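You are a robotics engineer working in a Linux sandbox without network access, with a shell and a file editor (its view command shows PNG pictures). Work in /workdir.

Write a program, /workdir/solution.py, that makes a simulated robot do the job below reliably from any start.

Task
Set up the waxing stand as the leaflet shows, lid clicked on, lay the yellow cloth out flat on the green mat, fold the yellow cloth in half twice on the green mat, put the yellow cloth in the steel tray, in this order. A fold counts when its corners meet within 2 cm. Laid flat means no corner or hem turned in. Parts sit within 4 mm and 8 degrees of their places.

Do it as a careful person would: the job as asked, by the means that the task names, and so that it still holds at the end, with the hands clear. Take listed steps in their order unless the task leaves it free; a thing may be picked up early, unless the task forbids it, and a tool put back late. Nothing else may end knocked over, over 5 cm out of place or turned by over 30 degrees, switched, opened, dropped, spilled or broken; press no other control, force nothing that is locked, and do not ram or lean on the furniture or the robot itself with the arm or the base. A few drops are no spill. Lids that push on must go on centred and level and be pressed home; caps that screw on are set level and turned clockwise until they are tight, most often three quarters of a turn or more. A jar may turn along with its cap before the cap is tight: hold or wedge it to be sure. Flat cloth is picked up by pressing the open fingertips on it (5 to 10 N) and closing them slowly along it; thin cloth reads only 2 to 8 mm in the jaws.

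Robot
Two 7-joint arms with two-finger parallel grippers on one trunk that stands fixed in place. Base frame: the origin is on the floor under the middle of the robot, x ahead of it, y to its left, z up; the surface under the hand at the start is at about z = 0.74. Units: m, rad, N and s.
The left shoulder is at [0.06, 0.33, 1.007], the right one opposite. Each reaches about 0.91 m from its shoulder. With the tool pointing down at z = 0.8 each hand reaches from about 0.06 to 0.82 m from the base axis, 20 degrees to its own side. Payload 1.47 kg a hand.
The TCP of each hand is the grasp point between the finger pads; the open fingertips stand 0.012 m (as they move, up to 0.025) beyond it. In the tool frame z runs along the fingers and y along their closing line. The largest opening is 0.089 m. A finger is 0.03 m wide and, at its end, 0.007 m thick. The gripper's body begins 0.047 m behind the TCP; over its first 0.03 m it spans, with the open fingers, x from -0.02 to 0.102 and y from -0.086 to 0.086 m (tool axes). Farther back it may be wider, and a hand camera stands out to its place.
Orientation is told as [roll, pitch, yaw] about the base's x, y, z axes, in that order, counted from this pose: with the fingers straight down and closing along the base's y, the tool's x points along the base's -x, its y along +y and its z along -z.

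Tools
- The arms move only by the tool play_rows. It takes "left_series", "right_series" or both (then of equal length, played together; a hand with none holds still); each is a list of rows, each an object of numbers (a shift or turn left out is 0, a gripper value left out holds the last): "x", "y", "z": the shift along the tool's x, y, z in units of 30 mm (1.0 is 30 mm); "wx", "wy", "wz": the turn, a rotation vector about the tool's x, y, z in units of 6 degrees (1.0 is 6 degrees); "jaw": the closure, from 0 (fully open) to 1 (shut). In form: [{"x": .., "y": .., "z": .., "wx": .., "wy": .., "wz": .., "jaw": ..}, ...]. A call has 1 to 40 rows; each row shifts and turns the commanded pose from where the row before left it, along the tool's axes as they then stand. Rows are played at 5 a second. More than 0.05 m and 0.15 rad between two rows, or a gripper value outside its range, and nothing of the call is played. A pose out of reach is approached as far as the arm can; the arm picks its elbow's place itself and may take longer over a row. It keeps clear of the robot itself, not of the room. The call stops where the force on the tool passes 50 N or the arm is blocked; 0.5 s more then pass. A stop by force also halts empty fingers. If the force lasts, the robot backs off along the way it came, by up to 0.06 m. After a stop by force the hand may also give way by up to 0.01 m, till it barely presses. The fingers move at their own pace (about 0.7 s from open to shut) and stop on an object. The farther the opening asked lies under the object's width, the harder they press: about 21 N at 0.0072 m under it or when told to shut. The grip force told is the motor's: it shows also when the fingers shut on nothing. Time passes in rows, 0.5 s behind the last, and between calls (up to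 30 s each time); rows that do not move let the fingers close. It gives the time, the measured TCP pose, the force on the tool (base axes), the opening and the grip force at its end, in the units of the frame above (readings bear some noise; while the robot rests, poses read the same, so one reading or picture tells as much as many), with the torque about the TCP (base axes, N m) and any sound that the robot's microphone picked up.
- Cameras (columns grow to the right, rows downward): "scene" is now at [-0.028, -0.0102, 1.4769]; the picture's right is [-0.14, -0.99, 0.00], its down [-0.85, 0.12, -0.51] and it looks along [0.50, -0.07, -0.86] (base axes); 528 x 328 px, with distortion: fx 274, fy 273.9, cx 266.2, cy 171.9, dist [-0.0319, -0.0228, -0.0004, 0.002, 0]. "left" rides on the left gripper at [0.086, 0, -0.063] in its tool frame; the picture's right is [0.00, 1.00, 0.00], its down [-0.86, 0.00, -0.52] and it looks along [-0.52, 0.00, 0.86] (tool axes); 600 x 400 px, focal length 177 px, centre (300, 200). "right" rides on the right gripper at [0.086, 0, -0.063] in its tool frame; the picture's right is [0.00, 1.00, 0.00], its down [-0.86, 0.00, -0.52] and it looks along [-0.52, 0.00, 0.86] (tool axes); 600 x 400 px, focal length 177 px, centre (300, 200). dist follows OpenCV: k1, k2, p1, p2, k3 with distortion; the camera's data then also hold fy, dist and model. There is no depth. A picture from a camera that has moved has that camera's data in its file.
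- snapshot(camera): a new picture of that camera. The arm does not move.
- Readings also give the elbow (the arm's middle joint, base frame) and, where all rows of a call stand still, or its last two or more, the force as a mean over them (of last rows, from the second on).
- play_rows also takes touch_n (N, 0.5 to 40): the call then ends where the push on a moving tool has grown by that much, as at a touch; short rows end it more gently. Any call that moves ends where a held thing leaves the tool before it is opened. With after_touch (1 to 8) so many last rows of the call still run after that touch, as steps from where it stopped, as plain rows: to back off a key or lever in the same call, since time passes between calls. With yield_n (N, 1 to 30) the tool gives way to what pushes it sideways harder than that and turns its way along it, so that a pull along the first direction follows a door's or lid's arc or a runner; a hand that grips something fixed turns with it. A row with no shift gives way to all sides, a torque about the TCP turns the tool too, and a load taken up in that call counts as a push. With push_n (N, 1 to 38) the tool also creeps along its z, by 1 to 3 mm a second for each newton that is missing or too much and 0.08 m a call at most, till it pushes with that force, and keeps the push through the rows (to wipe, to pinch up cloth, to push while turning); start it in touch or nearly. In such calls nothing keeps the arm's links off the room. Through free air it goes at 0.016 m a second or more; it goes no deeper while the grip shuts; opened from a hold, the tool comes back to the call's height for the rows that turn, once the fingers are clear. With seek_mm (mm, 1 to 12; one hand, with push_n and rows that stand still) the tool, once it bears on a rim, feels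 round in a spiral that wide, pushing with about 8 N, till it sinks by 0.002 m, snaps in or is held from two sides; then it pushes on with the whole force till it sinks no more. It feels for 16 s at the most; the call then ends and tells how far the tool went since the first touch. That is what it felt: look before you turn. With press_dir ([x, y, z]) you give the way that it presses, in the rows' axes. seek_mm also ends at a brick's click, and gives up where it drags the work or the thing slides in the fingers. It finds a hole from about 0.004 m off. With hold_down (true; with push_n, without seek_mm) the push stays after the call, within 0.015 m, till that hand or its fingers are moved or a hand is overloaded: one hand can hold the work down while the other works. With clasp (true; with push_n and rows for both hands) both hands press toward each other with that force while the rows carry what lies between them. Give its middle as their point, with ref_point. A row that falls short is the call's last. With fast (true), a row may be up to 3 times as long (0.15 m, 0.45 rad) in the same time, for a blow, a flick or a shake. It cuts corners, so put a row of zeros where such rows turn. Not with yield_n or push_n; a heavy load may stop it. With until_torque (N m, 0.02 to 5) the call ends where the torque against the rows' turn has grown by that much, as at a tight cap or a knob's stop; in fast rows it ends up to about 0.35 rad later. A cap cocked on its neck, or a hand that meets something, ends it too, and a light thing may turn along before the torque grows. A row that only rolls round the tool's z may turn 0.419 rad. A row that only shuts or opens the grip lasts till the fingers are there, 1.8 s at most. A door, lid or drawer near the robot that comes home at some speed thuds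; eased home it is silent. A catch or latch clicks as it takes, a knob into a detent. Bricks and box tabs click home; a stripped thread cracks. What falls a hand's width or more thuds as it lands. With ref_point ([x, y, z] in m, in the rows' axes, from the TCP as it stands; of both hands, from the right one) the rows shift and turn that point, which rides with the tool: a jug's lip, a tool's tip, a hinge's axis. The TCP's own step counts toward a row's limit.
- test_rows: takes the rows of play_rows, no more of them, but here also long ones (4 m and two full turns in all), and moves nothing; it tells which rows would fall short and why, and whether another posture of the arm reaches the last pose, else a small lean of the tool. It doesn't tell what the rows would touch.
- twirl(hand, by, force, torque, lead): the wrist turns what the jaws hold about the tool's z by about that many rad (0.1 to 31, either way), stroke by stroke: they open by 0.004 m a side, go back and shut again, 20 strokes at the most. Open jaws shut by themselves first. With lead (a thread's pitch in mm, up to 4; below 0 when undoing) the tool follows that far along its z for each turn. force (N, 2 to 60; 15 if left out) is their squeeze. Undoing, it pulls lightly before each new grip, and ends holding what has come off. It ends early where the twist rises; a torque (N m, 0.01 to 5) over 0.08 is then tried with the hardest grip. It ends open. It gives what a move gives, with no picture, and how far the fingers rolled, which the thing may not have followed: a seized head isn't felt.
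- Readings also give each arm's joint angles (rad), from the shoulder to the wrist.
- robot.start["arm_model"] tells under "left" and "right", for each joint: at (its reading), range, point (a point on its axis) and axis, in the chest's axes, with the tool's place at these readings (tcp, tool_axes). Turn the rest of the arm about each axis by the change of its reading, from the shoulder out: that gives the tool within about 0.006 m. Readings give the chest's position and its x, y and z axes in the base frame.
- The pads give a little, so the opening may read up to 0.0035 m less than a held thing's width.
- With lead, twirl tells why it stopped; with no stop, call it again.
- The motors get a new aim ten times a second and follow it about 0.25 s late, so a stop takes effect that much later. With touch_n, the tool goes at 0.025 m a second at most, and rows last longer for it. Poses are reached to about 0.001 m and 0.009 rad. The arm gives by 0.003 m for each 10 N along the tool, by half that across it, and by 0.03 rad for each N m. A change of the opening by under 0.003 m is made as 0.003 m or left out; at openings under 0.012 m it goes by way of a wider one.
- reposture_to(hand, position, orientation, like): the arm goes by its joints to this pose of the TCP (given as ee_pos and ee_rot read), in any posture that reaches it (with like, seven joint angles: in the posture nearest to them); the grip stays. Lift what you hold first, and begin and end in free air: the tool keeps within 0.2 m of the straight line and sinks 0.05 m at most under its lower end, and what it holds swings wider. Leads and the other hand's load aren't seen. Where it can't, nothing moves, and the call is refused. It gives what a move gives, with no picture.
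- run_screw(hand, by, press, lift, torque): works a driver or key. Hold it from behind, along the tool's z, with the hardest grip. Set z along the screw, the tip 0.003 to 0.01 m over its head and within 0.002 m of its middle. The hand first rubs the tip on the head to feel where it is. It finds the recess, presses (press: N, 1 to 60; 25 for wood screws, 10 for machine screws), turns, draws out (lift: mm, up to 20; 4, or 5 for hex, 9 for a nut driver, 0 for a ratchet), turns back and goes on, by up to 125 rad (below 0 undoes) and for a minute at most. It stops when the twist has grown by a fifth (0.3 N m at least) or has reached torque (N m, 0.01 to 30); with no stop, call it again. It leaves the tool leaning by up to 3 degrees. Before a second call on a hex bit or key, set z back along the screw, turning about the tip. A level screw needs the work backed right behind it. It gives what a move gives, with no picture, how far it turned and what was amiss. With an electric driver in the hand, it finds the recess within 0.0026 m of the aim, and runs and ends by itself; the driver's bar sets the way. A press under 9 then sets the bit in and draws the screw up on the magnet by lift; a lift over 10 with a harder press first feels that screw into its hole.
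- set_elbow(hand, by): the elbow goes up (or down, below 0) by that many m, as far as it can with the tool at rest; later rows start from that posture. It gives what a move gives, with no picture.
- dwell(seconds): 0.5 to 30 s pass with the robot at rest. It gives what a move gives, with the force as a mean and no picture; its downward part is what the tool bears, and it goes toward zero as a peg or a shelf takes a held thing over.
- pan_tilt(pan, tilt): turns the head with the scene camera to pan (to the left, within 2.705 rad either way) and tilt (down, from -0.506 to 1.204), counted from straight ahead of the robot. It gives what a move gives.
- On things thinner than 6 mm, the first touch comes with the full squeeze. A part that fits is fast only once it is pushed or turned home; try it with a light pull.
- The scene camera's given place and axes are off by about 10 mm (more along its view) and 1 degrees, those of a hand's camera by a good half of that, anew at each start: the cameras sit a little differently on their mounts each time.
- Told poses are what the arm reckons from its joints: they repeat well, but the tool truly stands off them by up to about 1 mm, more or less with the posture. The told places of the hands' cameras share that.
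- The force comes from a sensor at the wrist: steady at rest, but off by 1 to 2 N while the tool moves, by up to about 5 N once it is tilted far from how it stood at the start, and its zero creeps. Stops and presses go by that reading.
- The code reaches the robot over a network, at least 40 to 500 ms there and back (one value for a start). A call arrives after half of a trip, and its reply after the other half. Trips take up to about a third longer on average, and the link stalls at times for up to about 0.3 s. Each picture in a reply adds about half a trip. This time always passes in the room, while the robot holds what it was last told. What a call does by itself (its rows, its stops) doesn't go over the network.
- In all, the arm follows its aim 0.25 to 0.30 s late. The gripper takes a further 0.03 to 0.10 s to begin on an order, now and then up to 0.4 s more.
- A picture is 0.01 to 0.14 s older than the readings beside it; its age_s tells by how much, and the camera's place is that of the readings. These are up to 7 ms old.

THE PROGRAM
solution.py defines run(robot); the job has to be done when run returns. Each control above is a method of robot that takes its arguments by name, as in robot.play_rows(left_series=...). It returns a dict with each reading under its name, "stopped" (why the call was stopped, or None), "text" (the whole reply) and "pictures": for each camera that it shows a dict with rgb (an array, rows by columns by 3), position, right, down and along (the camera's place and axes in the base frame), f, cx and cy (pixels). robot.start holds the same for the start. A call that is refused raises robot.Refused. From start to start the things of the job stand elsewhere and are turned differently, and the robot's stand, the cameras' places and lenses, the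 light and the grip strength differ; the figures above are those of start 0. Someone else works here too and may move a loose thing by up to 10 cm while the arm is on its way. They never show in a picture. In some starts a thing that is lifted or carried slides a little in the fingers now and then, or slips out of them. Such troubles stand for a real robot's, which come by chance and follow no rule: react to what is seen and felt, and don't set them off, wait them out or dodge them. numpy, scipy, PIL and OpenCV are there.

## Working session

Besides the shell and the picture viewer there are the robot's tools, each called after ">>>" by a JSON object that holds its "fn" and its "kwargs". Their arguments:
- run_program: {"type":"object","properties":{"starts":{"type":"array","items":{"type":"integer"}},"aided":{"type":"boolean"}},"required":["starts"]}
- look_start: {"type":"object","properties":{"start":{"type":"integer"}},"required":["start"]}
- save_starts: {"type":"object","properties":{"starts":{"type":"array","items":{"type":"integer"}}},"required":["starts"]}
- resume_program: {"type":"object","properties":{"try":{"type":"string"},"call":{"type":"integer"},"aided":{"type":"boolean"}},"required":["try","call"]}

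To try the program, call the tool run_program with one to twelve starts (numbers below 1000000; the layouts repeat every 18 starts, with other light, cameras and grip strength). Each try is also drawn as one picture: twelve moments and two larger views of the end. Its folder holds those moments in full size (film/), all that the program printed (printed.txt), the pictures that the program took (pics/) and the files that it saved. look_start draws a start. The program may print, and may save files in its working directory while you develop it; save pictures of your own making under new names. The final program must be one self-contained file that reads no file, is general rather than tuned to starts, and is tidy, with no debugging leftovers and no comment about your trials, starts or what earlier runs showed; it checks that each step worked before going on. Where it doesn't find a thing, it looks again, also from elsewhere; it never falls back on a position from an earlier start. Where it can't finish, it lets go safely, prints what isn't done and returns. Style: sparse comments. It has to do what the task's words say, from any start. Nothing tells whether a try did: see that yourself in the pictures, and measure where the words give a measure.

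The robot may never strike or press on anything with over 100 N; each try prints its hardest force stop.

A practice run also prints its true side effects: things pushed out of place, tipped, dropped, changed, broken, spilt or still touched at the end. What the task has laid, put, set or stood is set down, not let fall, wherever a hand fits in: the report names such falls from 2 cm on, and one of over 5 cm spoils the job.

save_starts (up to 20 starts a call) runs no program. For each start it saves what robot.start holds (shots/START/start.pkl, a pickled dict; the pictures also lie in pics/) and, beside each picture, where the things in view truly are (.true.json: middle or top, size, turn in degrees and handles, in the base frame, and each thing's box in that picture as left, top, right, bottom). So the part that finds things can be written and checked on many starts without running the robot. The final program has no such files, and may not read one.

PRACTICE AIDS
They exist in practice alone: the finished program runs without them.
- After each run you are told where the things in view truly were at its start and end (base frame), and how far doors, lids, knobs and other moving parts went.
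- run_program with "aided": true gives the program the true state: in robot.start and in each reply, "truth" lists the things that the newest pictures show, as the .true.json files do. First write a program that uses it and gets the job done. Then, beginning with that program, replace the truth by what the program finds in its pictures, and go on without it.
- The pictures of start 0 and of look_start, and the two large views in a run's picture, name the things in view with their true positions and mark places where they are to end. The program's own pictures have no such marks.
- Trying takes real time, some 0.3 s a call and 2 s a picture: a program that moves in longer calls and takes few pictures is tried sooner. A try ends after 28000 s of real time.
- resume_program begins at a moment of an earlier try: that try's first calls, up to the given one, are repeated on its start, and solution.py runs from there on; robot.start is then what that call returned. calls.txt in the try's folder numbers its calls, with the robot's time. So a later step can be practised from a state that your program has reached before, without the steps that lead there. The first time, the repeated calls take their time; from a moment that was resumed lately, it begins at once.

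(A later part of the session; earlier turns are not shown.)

>>> {"fn": "run_program", "kwargs": {"starts": [144,145,146,147,148,150,152,153,155,157,159,161], "aided": true}}

```text
start 144: the program ran to its end; ended at 663 s after 328 calls; force stops 0; side effects: none; picture: runs/121_start144/film.png
truly, at the start (base frame, m): wax pot middle [0.537, 0.386, 0.769], turned -16.0 degrees; felt dauber middle [0.383, 0.382, 0.777], turned -5.0 degrees; billet rest middle [0.43, 0.245, 0.767], turned 23.0 degrees; billet rest middle [0.6, 0.287, 0.767], turned -104.0 degrees; sample billet middle [0.55, 0.465, 0.752], turned 175.0 degrees; pot lid middle [0.51, 0.237, 0.748], turned -161.0 degrees; yellow cloth middle [0.429, -0.445, 0.763], its own corners [[0.423, -0.402, 0.745], [0.339, -0.497, 0.774], [0.42, -0.467, 0.774], [0.565, -0.412, 0.741]], 28% lying open; green mat top [0.435, -0.055, 0.743], turned -90.0 degrees; wax tray top [0.403, -0.431, 0.744], turned -117.0 degrees; steel tray middle [0.403, -0.431, 0.752], turned -117.0 degrees
truly, at the end (base frame, m): wax pot middle [0.319, 0.365, 0.777], turned -14.0 degrees; felt dauber middle [0.32, 0.366, 0.811], turned -20.0 degrees; billet rest middle [0.32, 0.275, 0.775], turned 90.0 degrees; billet rest middle [0.32, 0.185, 0.775], turned -90.0 degrees; sample billet middle [0.32, 0.23, 0.8], turned -90.0 degrees; pot lid middle [0.319, 0.365, 0.806], turned -175.0 degrees; yellow cloth middle [0.395, -0.43, 0.747], its own corners [[0.354, -0.329, 0.745], [0.359, -0.33, 0.747], [0.359, -0.333, 0.748], [0.358, -0.333, 0.745]], 26% lying open; green mat top [0.435, -0.055, 0.743], turned -90.0 degrees; wax tray top [0.403, -0.431, 0.744], turned -117.0 degrees; steel tray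 middle [0.403, -0.431, 0.752], turned -117.0 degrees
The stand is set up, and the cloth lies folded in the tray.

start 145: the program ran to its end; ended at 728 s after 346 calls; force stops 0; side effects: none; picture: runs/121_start145/film.png
truly, at the start (base frame, m): wax pot middle [0.611, 0.297, 0.769], turned 100.0 degrees; felt dauber middle [0.787, 0.364, 0.777], turned -57.0 degrees; billet rest middle [0.67, 0.366, 0.767], turned 3.0 degrees; billet rest middle [0.548, 0.354, 0.767], turned 21.0 degrees; sample billet middle [0.752, 0.532, 0.752], turned 158.0 degrees; pot lid middle [0.632, 0.469, 0.748], turned 85.0 degrees; yellow cloth middle [0.579, -0.31, 0.763], its own corners [[0.543, -0.287, 0.745], [0.561, -0.412, 0.774], [0.59, -0.331, 0.774], [0.642, -0.185, 0.741]], 28% lying open; green mat top [0.585, 0.045, 0.743], turned -90.0 degrees; wax tray top [0.551, -0.322, 0.744], turned -67.0 degrees; steel tray middle [0.551, -0.322, 0.752], turned -67.0 degrees
truly, at the end (base frame, m): wax pot middle [0.471, 0.466, 0.777], turned 106.0 degrees; felt dauber middle [0.471, 0.467, 0.811], turned -87.0 degrees; billet rest middle [0.47, 0.285, 0.775], turned 91.0 degrees; billet rest middle [0.471, 0.375, 0.775], turned 90.0 degrees; sample billet middle [0.47, 0.33, 0.8], turned -90.0 degrees; pot lid middle [0.471, 0.466, 0.806], turned 83.0 degrees; yellow cloth middle [0.549, -0.318, 0.747], its own corners [[0.453, -0.279, 0.745], [0.452, -0.275, 0.749], [0.449, -0.274, 0.748], [0.452, -0.273, 0.747]], 26% lying open; green mat top [0.585, 0.045, 0.743], turned -90.0 degrees; wax tray top [0.551, -0.322, 0.744], turned -67.0 degrees; steel tray middle [0.551, -0.322, 0.752], turned -67.0 degrees
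The stand is set up, and the cloth lies folded in the tray.

start 146: the program ran to its end; ended at 713 s after 323 calls; force stops 0; side effects: none; picture: runs/121_start146/film.png
truly, at the start (base frame, m): wax pot middle [0.701, 0.365, 0.769], turned 83.0 degrees; felt dauber middle [0.529, 0.352, 0.777], turned 49.0 degrees; billet rest middle [0.607, 0.37, 0.767], turned 159.0 degrees; billet rest middle [0.496, 0.576, 0.767], turned -34.0 degrees; sample billet middle [0.61, 0.521, 0.752], turned -78.0 degrees; pot lid middle [0.716, 0.48, 0.748], turned 97.0 degrees; yellow cloth middle [0.589, -0.305, 0.763], its own corners [[0.555, -0.279, 0.745], [0.562, -0.406, 0.774], [0.598, -0.327, 0.775], [0.662, -0.186, 0.741]], 28% lying open; green mat top [0.535, 0.045, 0.743], turned -90.0 degrees; steel tray middle [0.56, -0.314, 0.752], turned -72.0 degrees
truly, at the end (base frame, m): wax pot middle [0.421, 0.464, 0.777], turned 86.0 degrees; felt dauber middle [0.422, 0.464, 0.811], turned 47.0 degrees; billet rest middle [0.421, 0.375, 0.775], turned 90.0 degrees; billet rest middle [0.42, 0.285, 0.775], turned -90.0 degrees; sample billet middle [0.42, 0.331, 0.8], turned 90.0 degrees; pot lid middle [0.421, 0.464, 0.806], turned 67.0 degrees; yellow cloth middle [0.558, -0.314, 0.747], its own corners [[0.465, -0.267, 0.745], [0.478, -0.263, 0.748], [0.461, -0.258, 0.745], [0.466, -0.259, 0.745]], 27% lying open; green mat top [0.535, 0.045, 0.743], turned -90.0 degrees; wax tray top [0.56, -0.314, 0.744], turned -72.0 degrees; steel tray middle [0.56, -0.314, 0.752], turned -72.0 degrees
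The stand is set up, and the cloth lies folded in the tray.

start 147: the program ran to its end; ended at 678 s after 363 calls; force stops 0; side effects: none; picture: runs/121_start147/film.png
truly, at the start (base frame, m): wax pot middle [0.668, 0.324, 0.769], turned -151.0 degrees; felt dauber middle [0.482, 0.424, 0.777], turned -149.0 degrees; billet rest middle [0.518, 0.512, 0.767], turned -102.0 degrees; billet rest middle [0.57, 0.411, 0.767], turned -175.0 degrees; sample billet middle [0.655, 0.567, 0.752], turned -101.0 degrees; pot lid middle [0.642, 0.42, 0.748], turned -179.0 degrees; yellow cloth middle [0.485, -0.258, 0.763], its own corners [[0.457, -0.226, 0.745], [0.437, -0.351, 0.774], [0.489, -0.282, 0.774], [0.582, -0.158, 0.741]], 28% lying open; green mat top [0.485, 0.095, 0.743], turned -90.0 degrees; wax tray top [0.455, -0.261, 0.744], turned -84.0 degrees; steel tray middle [0.455, -0.261, 0.752], turned -84.0 degrees; leaflet middle [0.832, 0.356, 0.873], turned -86.0 degrees
truly, at the end (base frame, m): wax pot middle [0.371, 0.516, 0.777], turned -153.0 degrees; felt dauber middle [0.371, 0.516, 0.811], turned -149.0 degrees; billet rest middle [0.37, 0.334, 0.775], turned -90.0 degrees; billet rest middle [0.37, 0.425, 0.775], turned -90.0 degrees; sample billet middle [0.369, 0.379, 0.8], turned 90.0 degrees; pot lid middle [0.371, 0.516, 0.806], turned -179.0 degrees; yellow cloth middle [0.456, -0.258, 0.747], its own corners [[0.373, -0.203, 0.751], [0.374, -0.186, 0.746], [0.374, -0.184, 0.745], [0.377, -0.198, 0.745]], 27% lying open; green mat top [0.485, 0.095, 0.743], turned -90.0 degrees; wax tray top [0.455, -0.261, 0.744], turned -84.0 degrees; steel tray middle [0.455, -0.261, 0.752], turned -84.0 degrees
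The stand is set up, and the cloth lies folded in the tray.

start 148: the program ran to its end; ended at 724 s after 345 calls; force stops 0; side effects: none; picture: runs/121_start148/film.png
truly, at the start (base frame, m): wax pot middle [0.55, 0.23, 0.769], turned -114.0 degrees; felt dauber middle [0.403, 0.469, 0.777], turned 83.0 degrees; billet rest middle [0.614, 0.436, 0.767], turned 129.0 degrees; billet rest middle [0.428, 0.322, 0.767], turned 110.0 degrees; sample billet middle [0.57, 0.336, 0.752], turned -4.0 degrees; pot lid middle [0.431, 0.243, 0.748], turned -30.0 degrees; yellow cloth middle [0.407, -0.399, 0.763], its own corners [[0.386, -0.362, 0.745], [0.343, -0.481, 0.774], [0.407, -0.423, 0.774], [0.521, -0.317, 0.741]], 28% lying open; green mat top [0.435, -0.055, 0.743], turned -90.0 degrees; wax tray top [0.377, -0.396, 0.744], turned -95.0 degrees; steel tray middle [0.377, -0.396, 0.752], turned -95.0 degrees; leaflet middle [0.807, 0.193, 0.873], turned -91.0 degrees
truly, at the end (base frame, m): wax pot middle [0.32, 0.366, 0.777], turned -114.0 degrees; felt dauber middle [0.321, 0.366, 0.811], turned 85.0 degrees; billet rest middle [0.321, 0.185, 0.775], turned 90.0 degrees; billet rest middle [0.321, 0.275, 0.775], turned 89.0 degrees; sample billet middle [0.321, 0.23, 0.8], turned 90.0 degrees; pot lid middle [0.32, 0.366, 0.806], turned -15.0 degrees; yellow cloth middle [0.373, -0.403, 0.748], its own corners [[0.299, -0.324, 0.749], [0.299, -0.323, 0.745], [0.313, -0.322, 0.747], [0.316, -0.322, 0.746]], 26% lying open; green mat top [0.435, -0.055, 0.743], turned -90.0 degrees; wax tray top [0.377, -0.396, 0.744], turned -95.0 degrees; steel tray middle [0.377, -0.396, 0.752], turned -95.0 degrees
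The stand is set up, and the cloth lies folded in the tray.

start 150: the program ran to its end; ended at 695 s after 353 calls; force stops 0; side effects: none; picture: runs/121_start150/film.png
truly, at the start (base frame, m): wax pot middle [0.514, 0.243, 0.769], turned 152.0 degrees; felt dauber middle [0.409, 0.48, 0.777], turned 164.0 degrees; billet rest middle [0.532, 0.176, 0.767], turned -77.0 degrees; billet rest middle [0.621, 0.212, 0.767], turned -132.0 degrees; sample billet middle [0.519, 0.385, 0.752], turned 12.0 degrees; pot lid middle [0.414, 0.307, 0.748], turned -92.0 degrees; yellow cloth middle [0.5, -0.439, 0.763], its own corners [[0.485, -0.398, 0.745], [0.424, -0.509, 0.774], [0.496, -0.462, 0.774], [0.626, -0.377, 0.741]], 28% lying open; green mat top [0.435, -0.055, 0.743], turned -90.0 degrees; wax tray top [0.471, -0.431, 0.744], turned -104.0 degrees; steel tray middle [0.471, -0.431, 0.752], turned -104.0 degrees
truly, at the end (base frame, m): wax pot middle [0.321, 0.365, 0.777], turned 143.0 degrees; felt dauber middle [0.323, 0.365, 0.811], turned 165.0 degrees; billet rest middle [0.32, 0.184, 0.775], turned 90.0 degrees; billet rest middle [0.321, 0.275, 0.775], turned -90.0 degrees; sample billet middle [0.321, 0.23, 0.8], turned -90.0 degrees; pot lid middle [0.321, 0.365, 0.806], turned -93.0 degrees; yellow cloth middle [0.477, -0.067, 0.747], its own corners [[0.411, 0.01, 0.748], [0.412, 0.02, 0.744], [0.39, -0.001, 0.744], [0.403, -0.002, 0.744]], 27% lying open; green mat top [0.435, -0.055, 0.743], turned -90.0 degrees; wax tray top [0.471, -0.431, 0.744], turned -104.0 degrees; steel tray middle [0.471, -0.431, 0.752], turned -104.0 degrees; leaflet middle [0.794, 0.258, 0.873], turned -89.0 degrees

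start 152: the program ran to its end; ended at 358 s after 191 calls; force stops 0; side effects: none; picture: runs/121_start152/film.png
truly, at the start (base frame, m): wax pot middle [0.471, 0.232, 0.769], turned -89.0 degrees; felt dauber middle [0.387, 0.569, 0.777], turned -8.0 degrees; billet rest middle [0.611, 0.266, 0.767], turned -148.0 degrees; billet rest middle [0.477, 0.403, 0.767], turned 87.0 degrees; sample billet middle [0.57, 0.505, 0.752], turned 125.0 degrees; pot lid middle [0.507, 0.325, 0.748], turned -149.0 degrees; yellow cloth middle [0.564, -0.359, 0.763], its own corners [[0.53, -0.333, 0.745], [0.536, -0.46, 0.774], [0.573, -0.382, 0.775], [0.639, -0.241, 0.741]], 28% lying open; green mat top [0.485, -0.005, 0.743], turned -90.0 degrees; wax tray top [0.535, -0.368, 0.744], turned -72.0 degrees; steel tray middle [0.535, -0.368, 0.752], turned -72.0 degrees
truly, at the end (base frame, m): wax pot middle [0.371, 0.415, 0.777], turned -81.0 degrees; felt dauber middle [0.378, 0.41, 0.811], turned -8.0 degrees; billet rest middle [0.373, 0.021, 0.751], turned -46.0 degrees; billet rest middle [0.371, 0.325, 0.775], turned 90.0 degrees; sample billet middle [0.57, 0.505, 0.752], turned 125.0 degrees; pot lid middle [0.371, 0.415, 0.806], turned -118.0 degrees; yellow cloth middle [0.564, -0.359, 0.763], its own corners [[0.53, -0.333, 0.745], [0.536, -0.46, 0.774], [0.573, -0.382, 0.775], [0.639, -0.241, 0.741]], 28% lying open; green mat top [0.485, -0.005, 0.743], turned -90.0 degrees; wax tray top [0.535, -0.368, 0.744], turned -72.0 degrees; steel tray middle [0.535, -0.368, 0.752], turned -72.0 degrees
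Stopped because the second rest is not to be found. Not done: setting up the waxing stand; laying the cloth out flat, folding it twice and putting it in the tray.

start 153: the program ran to its end; ended at 1020 s after 547 calls; force stops 1, the hardest at 50 N; side effects: none; picture: runs/121_start153/film.png
truly, at the start (base frame, m): wax pot middle [0.485, 0.148, 0.769], turned -152.0 degrees; felt dauber middle [0.293, 0.392, 0.777], turned 164.0 degrees; billet rest middle [0.426, 0.244, 0.767], turned 126.0 degrees; billet rest middle [0.558, 0.216, 0.767], turned 167.0 degrees; sample billet middle [0.392, 0.393, 0.752], turned 78.0 degrees; pot lid middle [0.371, 0.15, 0.748], turned 165.0 degrees; yellow cloth middle [0.448, -0.466, 0.763], its own corners [[0.429, -0.427, 0.745], [0.38, -0.544, 0.774], [0.447, -0.49, 0.774], [0.566, -0.39, 0.741]], 28% lying open; green mat top [0.385, -0.105, 0.743], turned -90.0 degrees; wax tray top [0.418, -0.461, 0.744], turned -98.0 degrees; steel tray middle [0.418, -0.461, 0.752], turned -98.0 degrees; leaflet middle [0.729, 0.172, 0.873], turned -80.0 degrees
truly, at the end (base frame, m): wax pot middle [0.271, 0.314, 0.777], turned -146.0 degrees; felt dauber middle [0.271, 0.314, 0.811], turned 164.0 degrees; billet rest middle [0.27, 0.134, 0.775], turned 90.0 degrees; billet rest middle [0.27, 0.224, 0.775], turned -90.0 degrees; sample billet middle [0.27, 0.179, 0.8], turned 90.0 degrees; pot lid middle [0.271, 0.314, 0.806], turned 75.0 degrees; yellow cloth middle [0.457, -0.114, 0.746], its own corners [[0.309, -0.274, 0.744], [0.614, -0.254, 0.741], [0.606, 0.034, 0.741], [0.312, 0.032, 0.744]], 87% lying open; green mat top [0.385, -0.105, 0.743], turned -90.0 degrees; wax tray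 top [0.418, -0.461, 0.744], turned -98.0 degrees; steel tray middle [0.418, -0.461, 0.752], turned -98.0 degrees
Stopped because time. Not done: laying the cloth out flat, folding it twice and putting it in the tray.

start 155: the program ran to its end; ended at 707 s after 340 calls; force stops 0; side effects: none; picture: runs/121_start155/film.png
truly, at the start (base frame, m): wax pot middle [0.614, 0.203, 0.769], turned -5.0 degrees; felt dauber middle [0.618, 0.379, 0.777], turned 164.0 degrees; billet rest middle [0.637, 0.287, 0.767], turned -31.0 degrees; billet rest middle [0.711, 0.268, 0.767], turned 129.0 degrees; sample billet middle [0.748, 0.431, 0.752], turned -36.0 degrees; pot lid middle [0.711, 0.193, 0.748], turned 0.0 degrees; yellow cloth middle [0.639, -0.41, 0.763], its own corners [[0.602, -0.388, 0.745], [0.623, -0.513, 0.774], [0.651, -0.431, 0.774], [0.699, -0.283, 0.741]], 28% lying open; green mat top [0.585, -0.055, 0.743], turned -90.0 degrees; steel tray middle [0.612, -0.422, 0.752], turned -66.0 degrees
truly, at the end (base frame, m): wax pot middle [0.47, 0.366, 0.777], turned -11.0 degrees; felt dauber middle [0.47, 0.367, 0.811], turned 164.0 degrees; billet rest middle [0.47, 0.274, 0.775], turned -90.0 degrees; billet rest middle [0.471, 0.184, 0.775], turned 90.0 degrees; sample billet middle [0.47, 0.229, 0.8], turned -90.0 degrees; pot lid middle [0.47, 0.366, 0.806], turned 45.0 degrees; yellow cloth middle [0.613, -0.423, 0.747], its own corners [[0.514, -0.389, 0.745], [0.524, -0.375, 0.747], [0.514, -0.377, 0.746], [0.513, -0.381, 0.745]], 26% lying open; green mat top [0.585, -0.055, 0.743], turned -90.0 degrees; wax tray top [0.612, -0.422, 0.744], turned -66.0 degrees; steel tray middle [0.612, -0.422, 0.752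], turned -66.0 degrees
The stand is set up, and the cloth lies folded in the tray.

start 157: the program ran to its end; ended at 1060 s after 522 calls; force stops 0; side effects: none; picture: runs/121_start157/film.png
truly, at the start (base frame, m): wax pot middle [0.39, 0.065, 0.769], turned 144.0 degrees; felt dauber middle [0.352, 0.239, 0.777], turned 171.0 degrees; billet rest middle [0.474, 0.129, 0.767], turned 16.0 degrees; billet rest middle [0.513, 0.044, 0.767], turned 92.0 degrees; sample billet middle [0.462, 0.292, 0.752], turned -26.0 degrees; pot lid middle [0.39, 0.167, 0.748], turned 93.0 degrees; yellow cloth middle [0.413, -0.596, 0.763], its own corners [[0.402, -0.554, 0.745], [0.33, -0.658, 0.774], [0.407, -0.619, 0.774], [0.544, -0.546, 0.741]], 28% lying open; green mat top [0.385, -0.205, 0.743], turned -90.0 degrees; wax tray top [0.385, -0.585, 0.744], turned -110.0 degrees; steel tray middle [0.385, -0.585, 0.752], turned -110.0 degrees; leaflet middle [0.706, 0.081, 0.873], turned -84.0 degrees
truly, at the end (base frame, m): wax pot middle [0.27, 0.214, 0.777], turned 123.0 degrees; felt dauber middle [0.271, 0.213, 0.811], turned 171.0 degrees; billet rest middle [0.271, 0.034, 0.775], turned 90.0 degrees; billet rest middle [0.271, 0.124, 0.775], turned 90.0 degrees; sample billet middle [0.271, 0.079, 0.8], turned -90.0 degrees; pot lid middle [0.27, 0.214, 0.806], turned 122.0 degrees; yellow cloth middle [0.474, -0.224, 0.749], its own corners [[0.594, -0.068, 0.741], [0.347, -0.062, 0.744], [0.319, -0.377, 0.744], [0.592, -0.36, 0.751]], 79% lying open; green mat top [0.385, -0.205, 0.743], turned -90.0 degrees; wax tray top [0.385, -0.585, 0.744], turned -110.0 degrees; steel tray middle [0.385, -0.585, 0.752], turned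 -110.0 degrees
Stopped because time. Not done: laying the cloth out flat, folding it twice and putting it in the tray.

start 159: the program ran to its end; ended at 986 s after 528 calls; force stops 0; side effects: none; picture: runs/121_start159/film.png
truly, at the start (base frame, m): wax pot middle [0.618, 0.297, 0.769], turned -79.0 degrees; felt dauber middle [0.806, 0.278, 0.777], turned -155.0 degrees; billet rest middle [0.751, 0.431, 0.767], turned -137.0 degrees; billet rest middle [0.618, 0.213, 0.767], turned -84.0 degrees; sample billet middle [0.627, 0.474, 0.752], turned 157.0 degrees; pot lid middle [0.714, 0.281, 0.748], turned 77.0 degrees; yellow cloth middle [0.678, -0.36, 0.763], its own corners [[0.659, -0.321, 0.745], [0.608, -0.437, 0.774], [0.676, -0.383, 0.774], [0.797, -0.286, 0.741]], 28% lying open; green mat top [0.635, -0.005, 0.743], turned -90.0 degrees; wax tray top [0.648, -0.355, 0.744], turned -99.0 degrees
truly, at the end (base frame, m): wax pot middle [0.521, 0.415, 0.777], turned -74.0 degrees; felt dauber middle [0.52, 0.416, 0.811], turned -154.0 degrees; billet rest middle [0.521, 0.325, 0.775], turned -90.0 degrees; billet rest middle [0.52, 0.234, 0.775], turned -90.0 degrees; sample billet middle [0.521, 0.28, 0.8], turned -90.0 degrees; pot lid middle [0.521, 0.415, 0.806], turned 45.0 degrees; yellow cloth middle [0.64, -0.358, 0.748], its own corners [[0.571, -0.276, 0.745], [0.573, -0.275, 0.748], [0.572, -0.275, 0.753], [0.572, -0.286, 0.754]], 25% lying open; green mat top [0.635, -0.005, 0.743], turned -90.0 degrees; wax tray top [0.648, -0.355, 0.744], turned -99.0 degrees; steel tray middle [0.648, -0.355, 0.752], turned -99.0 degrees
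The stand is set up, and the cloth lies folded in the tray.

start 161: the program ran to its end; ended at 599 s after 330 calls; force stops 0; side effects: none; picture: runs/121_start161/film.png
truly, at the start (base frame, m): wax pot middle [0.663, 0.2, 0.769], turned -87.0 degrees; felt dauber middle [0.683, 0.424, 0.777], turned 177.0 degrees; billet rest middle [0.796, 0.21, 0.767], turned 28.0 degrees; billet rest middle [0.88, 0.437, 0.767], turned -88.0 degrees; sample billet middle [0.722, 0.504, 0.752], turned 179.0 degrees; pot lid middle [0.678, 0.349, 0.748], turned 13.0 degrees; yellow cloth middle [0.692, -0.397, 0.763], its own corners [[0.659, -0.37, 0.745], [0.662, -0.496, 0.774], [0.7, -0.42, 0.775], [0.769, -0.28, 0.741]], 28% lying open; green mat top [0.685, -0.055, 0.743], turned -90.0 degrees; steel tray middle [0.663, -0.405, 0.752], turned -74.0 degrees
truly, at the end (base frame, m): wax pot middle [0.571, 0.365, 0.777], turned -86.0 degrees; felt dauber middle [0.571, 0.366, 0.811], turned 178.0 degrees; billet rest middle [0.57, 0.275, 0.775], turned 90.0 degrees; billet rest middle [0.57, 0.185, 0.775], turned -90.0 degrees; sample billet middle [0.571, 0.229, 0.8], turned 90.0 degrees; pot lid middle [0.571, 0.365, 0.806], turned 75.0 degrees; yellow cloth middle [0.667, -0.412, 0.746], its own corners [[0.576, -0.358, 0.745], [0.576, -0.362, 0.748], [0.572, -0.357, 0.745], [0.58, -0.355, 0.745]], 26% lying open; green mat top [0.685, -0.055, 0.743], turned -90.0 degrees; wax tray top [0.663, -0.405, 0.744], turned -74.0 degrees; steel tray middle [0.663, -0.405, 0.752], turned -74.0 degrees
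The stand is set up, and the cloth lies folded in the tray.
```

```bash
cd /workdir && ./st.sh 121; python3 f1.py 121; python3 f3.py 121; grep -h leant runs/121_*/log.txt runs/121_*/printed.txt | head
```

```text
== 121_start144 assembled 288 
  #223 rough 0.84/15 anew 0.89/27 tug 1.0/4 flat? 1.012 [4 4 2 2] [[-1 -0 -2][-1 -1 -0]] True 
  #273 F1 0.5 [1, 5] over [1 4 5 3] 0.509 FOLD2 0.26 max12 over [0 9 4 4] 0.26 TRAY 0.26 max7 rim -22 over [-2 2 -1 -5] 0.242 DONE 654
== 121_start145 assembled 346 
  #236 rough 0.83/13 anew 0.89/25 tug 1.0/7 flat? 1.026 [2 4 4 4] [[-3 -3 -5][-9 -4 0]] True 
  #287 F1 0.51 [6, 7] over [ 5 7 11 5] 0.525 FOLD2 0.26 max9 over [8 8 8 5] 0.27 TRAY 0.26 max7 rim -27 over [ 3 0 3 -3] 0.251 DONE 721
== 121_start146 assembled 325 
  #224 rough 0.82/16 anew 0.87/26 tug 0.99/6 flat? 1.025 [5 3 4 4] [[-2 -3 -5][-6 -3 -0]] True 
  #273 F1 0.51 [1, 6] over [2 7 8 5] 0.523 FOLD2 0.25 max12 over [8 3 5 7] 0.27 TRAY 0.27 max18 rim -26 over [-3 -2 6 -3] 0.253 DONE 706
== 121_start147 assembled 341 
  #260 rough 0.85/23 anew 0.94/23 tug 1.0/8 flat? 1.012 [3 5 5 4] [[-1 -0 -2][ 2 1 -5]] True 
  #308 F1 0.5 [4, 5] over [1 2 8 3] 0.519 FOLD2 0.26 max12 over [2 7 5 3] 0.268 TRAY 0.27 max20 rim -24 over [ 3 2 14 -2] 0.258 DONE 672
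== 121_start148 assembled 306 
  #242 rough 0.88/21 anew 0.9/25 tug 0.98/8 flat? 1.014 [5 5 1 6] [[-2 -1 -2][ 5 -1 -4]] True 
  #292 F1 0.48 [4, 5] over [-4 7 10 2] 0.503 FOLD2 0.27 max16 over [10 7 3 3] 0.274 TRAY 0.26 max17 rim -23 over [ 1 -4 -5 -2] 0.254 DONE 717
== 121_start150 assembled 320 
  #265 rough 0.85/19 anew 0.88/25 tug 0.98/7 flat? 1.004 [4 5 2 5] [[-0 2 -1][ 1 1 -4]] True 
  #319 F1 0.5 [4, 4] over [ 2 5 10 3] 0.513 FOLD2 0.27 max30 over [ 3 27 5 4] 0.285 CRASH TypeError: can't multiply sequence by non-int of type 'numpy.bool'
== 121_start152 GAVE UP the second rest is not to be found
== 121_start153 assembled 288 
  #284 rough 0.77/25 slipped lay_anew there is too little cloth between the hands anew 0.26/41 missed open_up 
  #357 rough 0.21/51 
  #437 rough 0.86/20 anew 0.84/32 tug 0.88/26 anew 0.88/24 FORCE anew 0.85/28 tug 0.93/12 flat? 0.968 [ 8 6 10 7] [[13 22 6][ 8 -1 5]] True anew 0.87/26 GAVE UP time
== 121_start155 assembled 356 
  #242 rough 0.83/13 anew 0.88/24 tug 1.0/5 flat? 1.014 [2 3 3 4] [[-1 -1 -3][-3 -0 1]] True 
  #290 F1 0.51 [1, 5] over [1 4 4 4] 0.514 FOLD2 0.26 max13 over [4 1 0 4] 0.26 TRAY 0.26 max17 rim -25 over [-3 -3 0 -4] 0.243 DONE 701
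== 121_start157 assembled 354 
  #275 rough 0.82/21 anew 0.89/26 tug 0.95/19 flat? 0.978 [3 4 7 5] [[-2 14 7][-1 -0 1]] True anew 0.89/24 anew 0.9/26 tug 0.95/18 flat? 0.983 [3 5 7 6] [[-1 17 4][-3 -3 -4]] True anew 0.9/23 anew 0.9/25 tug 0.95/20 flat? 0.973 [3 4 9 9] [[ 2 20 3][-2 -2 -2]] True anew 0.9/23 
  #519 rough 0.79/35 GAVE UP time
== 121_start159 <reach x1> assembled 282 slipped open_up there is too little cloth between the hands 
  #256 rough 0.32/39 slipped open_up there is too little cloth between the hands 
  #310 rough 0.23/49 
  #427 rough 0.8/10 anew 0.87/25 tug 1.0/8 flat? 1.032 [4 6 1 3] [[-2 -2 -8][-7 -4 -3]] True 
  #478 F1 0.5 [3, 6] over [4 7 8 3] 0.519 FOLD2 0.25 max15 over [4 7 4 2] 0.265 TRAY 0.25 max13 rim -19 over [-2 -1 2 -7] 0.246 DONE 980
== 121_start161 unwind left [ 1.2 0.28 -0.93 2.49 -0.29 -0.09 0.65] assembled 259 
  #223 rough 0.8/13 anew 0.88/25 tug 0.98/14 flat? 0.995 [6 6 5 3] [[-1 12 -3][-5 -2 -2]] True 
  #272 F1 0.52 [3, 4] over [4 7 7 4] 0.519 FOLD2 0.26 max14 over [7 7 9 0] 0.27 TRAY 0.26 max9 rim -19 over [-1 -1 -4 -9] 0.243 DONE 592
121_144 2 off   2.0 in 12.5 len 317 imb  0.13 lean -0.00 z 0.7680 w 4.0->2.0 moved  14  14     |off   0.7 in 12.6 len 316 imb -0.25 lean  0.00 z 0.7695 w 3.5->2.0 moved  13  15     
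121_145 5 off   2.2 in 10.4 len 318 imb  0.25 lean -0.01 z 0.7692 w 6.4->2.0 moved  13  15     |off   2.1 in 11.5 len 318 imb -0.10 lean -0.00 z 0.7695 w 2.0->2.0 moved  15  16     
121_146 2 off   1.1 in 13.2 len 317 imb  0.14 lean -0.00 z 0.7690 w 4.8->2.0 moved  13  14     |off   1.5 in  9.4 len 316 imb  0.24 lean -0.00 z 0.7691 w 4.8->2.0 moved  11  16     
121_147 1 off  -0.9 in 12.5 len 316 imb  0.08 lean  0.00 z 0.7687 w 5.3->2.1 moved  11  16     |off  -0.6 in 12.0 len 315 imb  0.01 lean  0.00 z 0.7691 w 4.4->2.1 moved  13  15     
121_148 5 off  -0.2 in 12.0 len 316 imb -0.22 lean  0.00 z 0.7689 w 1.9->1.9 moved  13  17     |off   3.9 in  6.6 len 314 imb -0.10 lean -0.01 z 0.7687 w 1.5->1.5 moved  16  13     
121_150 6 off   0.2 in 14.3 len 315 imb -0.02 lean  0.00 z 0.7688 w 2.0->2.0 moved  15  14     |off   0.6 in  9.6 len 315 imb -0.19 lean -0.00 z 0.7687 w 2.0->2.0 moved  15  14     
121_155 2 off   2.0 in 15.4 len 317 imb -0.15 lean -0.00 z 0.7689 w 3.2->1.9 moved  13  15     |off   1.2 in 12.8 len 316 imb  0.10 lean  0.00 z 0.7689 w 1.9->1.9 moved  13  17     
121_159 4 off   3.1 in  9.9 len 315 imb -0.11 lean -0.01 z 0.7689 w 2.0->2.0 moved  17  14     |off   3.0 in 11.7 len 315 imb -0.15 lean  0.01 z 0.7691 w 5.6->2.0 moved  12  15     
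121_161 2 off   1.3 in 11.6 len 317 imb  0.05 lean  0.00 z 0.7699 w 6.0->2.1 moved  12  14     |off   2.5 in  8.9 len 316 imb -0.23 lean  0.00 z 0.7696 w 2.1->2.1 moved  14  14     
121_start144 [] ] right 0.1 
   before (  0, 158,  2) (  0, 159,  1) (  1,-157,  5) ( -1,-160,  2)
        [0.004, 0.002]   left [145 146]   right [144 144]
   hang   ( 10,  10, 28) (  3,  13, 23) ( -2, -12, 31) (-12, -12, 23)
   down   (  3,   2,  3) (  1,   5,  2) (  1,  -7,  1) ( -7,   0,  1)
   fold2  (  3,   2,  3) (  1,   5,  2) (  1,  -7,  1) ( -7,   0,  1) max 12  [0. 9. 4. 4.] 0.26
   tray   (  1,  -2,  5) (  1,   1,  4) (  0,  -2,  2) ( -4,   2,  2) max 7  [-2.  2. -1. -5.] 0.242
121_start145 [] ] right 0.1 
   before ( -2, 157,  1) (  2, 161,  1) (  0,-161,  6) (  1,-156,  1)
        [0.0036, 0.002]   left [145 144]   right [145 150]
   hang   (  7,   5, 27) ( -3,   8, 23) ( -1, -10, 24) ( -4,  -4, 21)
   down   ( -3,   2,  3) ( -7,   4,  1) (  4,  -7,  1) (  5,   2,  2)
   fold2  (  0,   0,  4) ( -3,   3,  3) (  1,  -5,  1) (  2,   3,  3) max 9  [8. 8. 8. 5.] 0.27
   tray   (  1,   0,  6) ( -3,   1,  5) (  2,  -4,  2) (  1,   2,  4) max 7  [ 3.  0.  3. -3.] 0.251
121_start146 [] ] right 0.1 
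   before (  0, 159,  2) ( -1, 159,  1) ( -2,-159,  2) (  4,-158,  1)
        [0.0036, 0.002]   left [144 145]   right [144 156]
   hang   (  8,   9, 25) ( -8,  12, 22) (  4,  -9, 25) ( -4, -11, 21)
   down   (  5,   2,  4) ( -7,   4,  1) ( -1,  -6,  1) (  2,   1,  1)
   fold2  (  5,   2,  4) ( -7,   4,  1) ( -1,  -6,  1) (  3,   2,  1) max 12  [8. 3. 5. 7.] 0.27
   tray   ( 10,  -1,  5) ( -7,   4,  2) ( -3,  -5,  2) ( -2,   3,  2) max 18  [-3. -2.  6. -3.] 0.253
121_start147 [] ] right 0.1 
   before (  0, 157,  3) (  4, 159,  1) (  0,-158,  3) ( -4,-158,  1)
        [0.0032, 0.0021]   left [147 146]   right [155 157]
   hang   (  4,  14, 30) ( -3,  13, 23) (  5, -11, 28) ( -5, -15, 20)
   down   (  3,  -2,  7) ( -3,   5,  3) (  3,  -6,  1) ( -3,   4,  2)
   fold2  (  3,  -2,  7) ( -3,   5,  3) (  3,  -7,  1) ( -3,   4,  2) max 12  [2. 7. 5. 3.] 0.268
   tray   ( -2, -10,  8) ( -1,   7,  3) (  3,  -5,  2) ( -1,   9,  2) max 20  [ 3.  2. 14. -2.] 0.258
121_start148 [] ] right 0.1 
   before ( -7, 159,  3) ( -8, 156,  1) (  9,-155,  2) (  8,-160,  1)
        [0.003, 0.0019]   left [151 133]   right [151 147]
   hang   ( -3,  10, 24) ( -9,   7, 19) ( 10,  -9, 28) (  2,  -8, 23)
   down   ( -3,   3,  5) ( -6,   5,  1) (  3,  -8,  1) (  6,  -1,  2)
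   fold2  ( -3,   3,  5) ( -6,   5,  1) (  3,  -8,  1) (  6,  -1,  2) max 16  [10.  7.  3.  3.] 0.274
   tray   ( -8,  -1,  6) ( -8,   0,  2) (  9,   1,  3) (  6,   1,  4) max 17  [ 1. -4. -5. -2.] 0.254
121_start150 [] ] right 0.1 
   before (  0, 157,  4) ( -1, 160,  1) (  3,-159,  2) ( -1,-158,  1)
        [0.0029, 0.0015]   left [149 139]   right [152 149]
   hang   (  8,  21, 31) ( 10,  21, 18) (  1, -23, 33) (-18, -20, 33)
   down   (  7,   3,  5) (  8,  14,  1) ( -1,  -8,  1) (-14,  -7,  1)
   fold2  (  7,   3,  5) (  8,  13,  1) ( -1,  -9,  1) (-14,  -8,  1) max 30  [ 3. 27.  5.  4.] 0.285
121_start155 [] ] right 0.1 
   before (  1, 159,  1) (  2, 159,  1) ( -4,-160,  4) (  0,-157,  2)
        [0.0036, 0.0024]   left [144 142]   right [146 148]
   hang   (  7,   7, 27) ( -5,   9, 24) (  3,  -9, 27) ( -5,  -7, 23)
   down   (  6,   3,  4) ( -4,   5,  2) (  0,  -8,  1) ( -2,  -1,  2)
   fold2  (  6,   3,  4) ( -4,   5,  2) (  0,  -8,  1) ( -2,  -1,  2) max 13  [4. 1. 0. 4.] 0.26
   tray   (  8,   6,  4) ( -2,   4,  3) ( -2,  -9,  2) ( -3,  -1,  2) max 17  [-3. -3.  0. -4.] 0.243
121_start159 [] ] left 0.1 
   before (  1, 159, 10) (  0, 157,  4) ( -2,-157,  1) (  1,-158,  1)
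        [0.0032, 0.0016]   left [164 154]   right [156 154]
   hang   (  3,  12, 26) ( -2,   9, 25) ( -1, -11, 26) ( -1,  -9, 24)
   down   (  4,   4, 12) ( -3,   3,  5) (  1,  -6,  1) ( -1,  -2,  3)
   fold2  (  4,   4, 12) ( -4,   3,  6) (  1,  -6,  1) ( -1,  -2,  3) max 15  [4. 7. 4. 2.] 0.265
   tray   (  0,  -8, 11) (  0,   3, 10) ( -1,   2,  2) (  1,   3,  5) max 13  [-2. -1.  2. -7.] 0.246
121_start161 [] ] left 0.08 
   before (  0, 157,  1) (  2, 160,  1) ( -2,-160,  3) (  0,-158,  1)
        [0.0024, 0.0015]   left [145 147]   right [143 146]
   hang   ( -2,   7, 32) ( -5,   5, 21) (  2,  -7, 30) (  4,  -5, 21)
   down   ( -3,  -3,  3) ( -6,   6,  1) (  0,  -7,  1) (  8,   5,  1)
   fold2  ( -3,  -2,  3) ( -6,   6,  1) (  0,  -8,  1) (  8,   5,  1) max 14  [7. 7. 9. 0.] 0.27
   tray   (  0,  -4,  5) ( -4,   1,  2) (  0,   0,  2) (  4,   3,  2) max 9  [-1. -1. -4. -9.] 0.243
```

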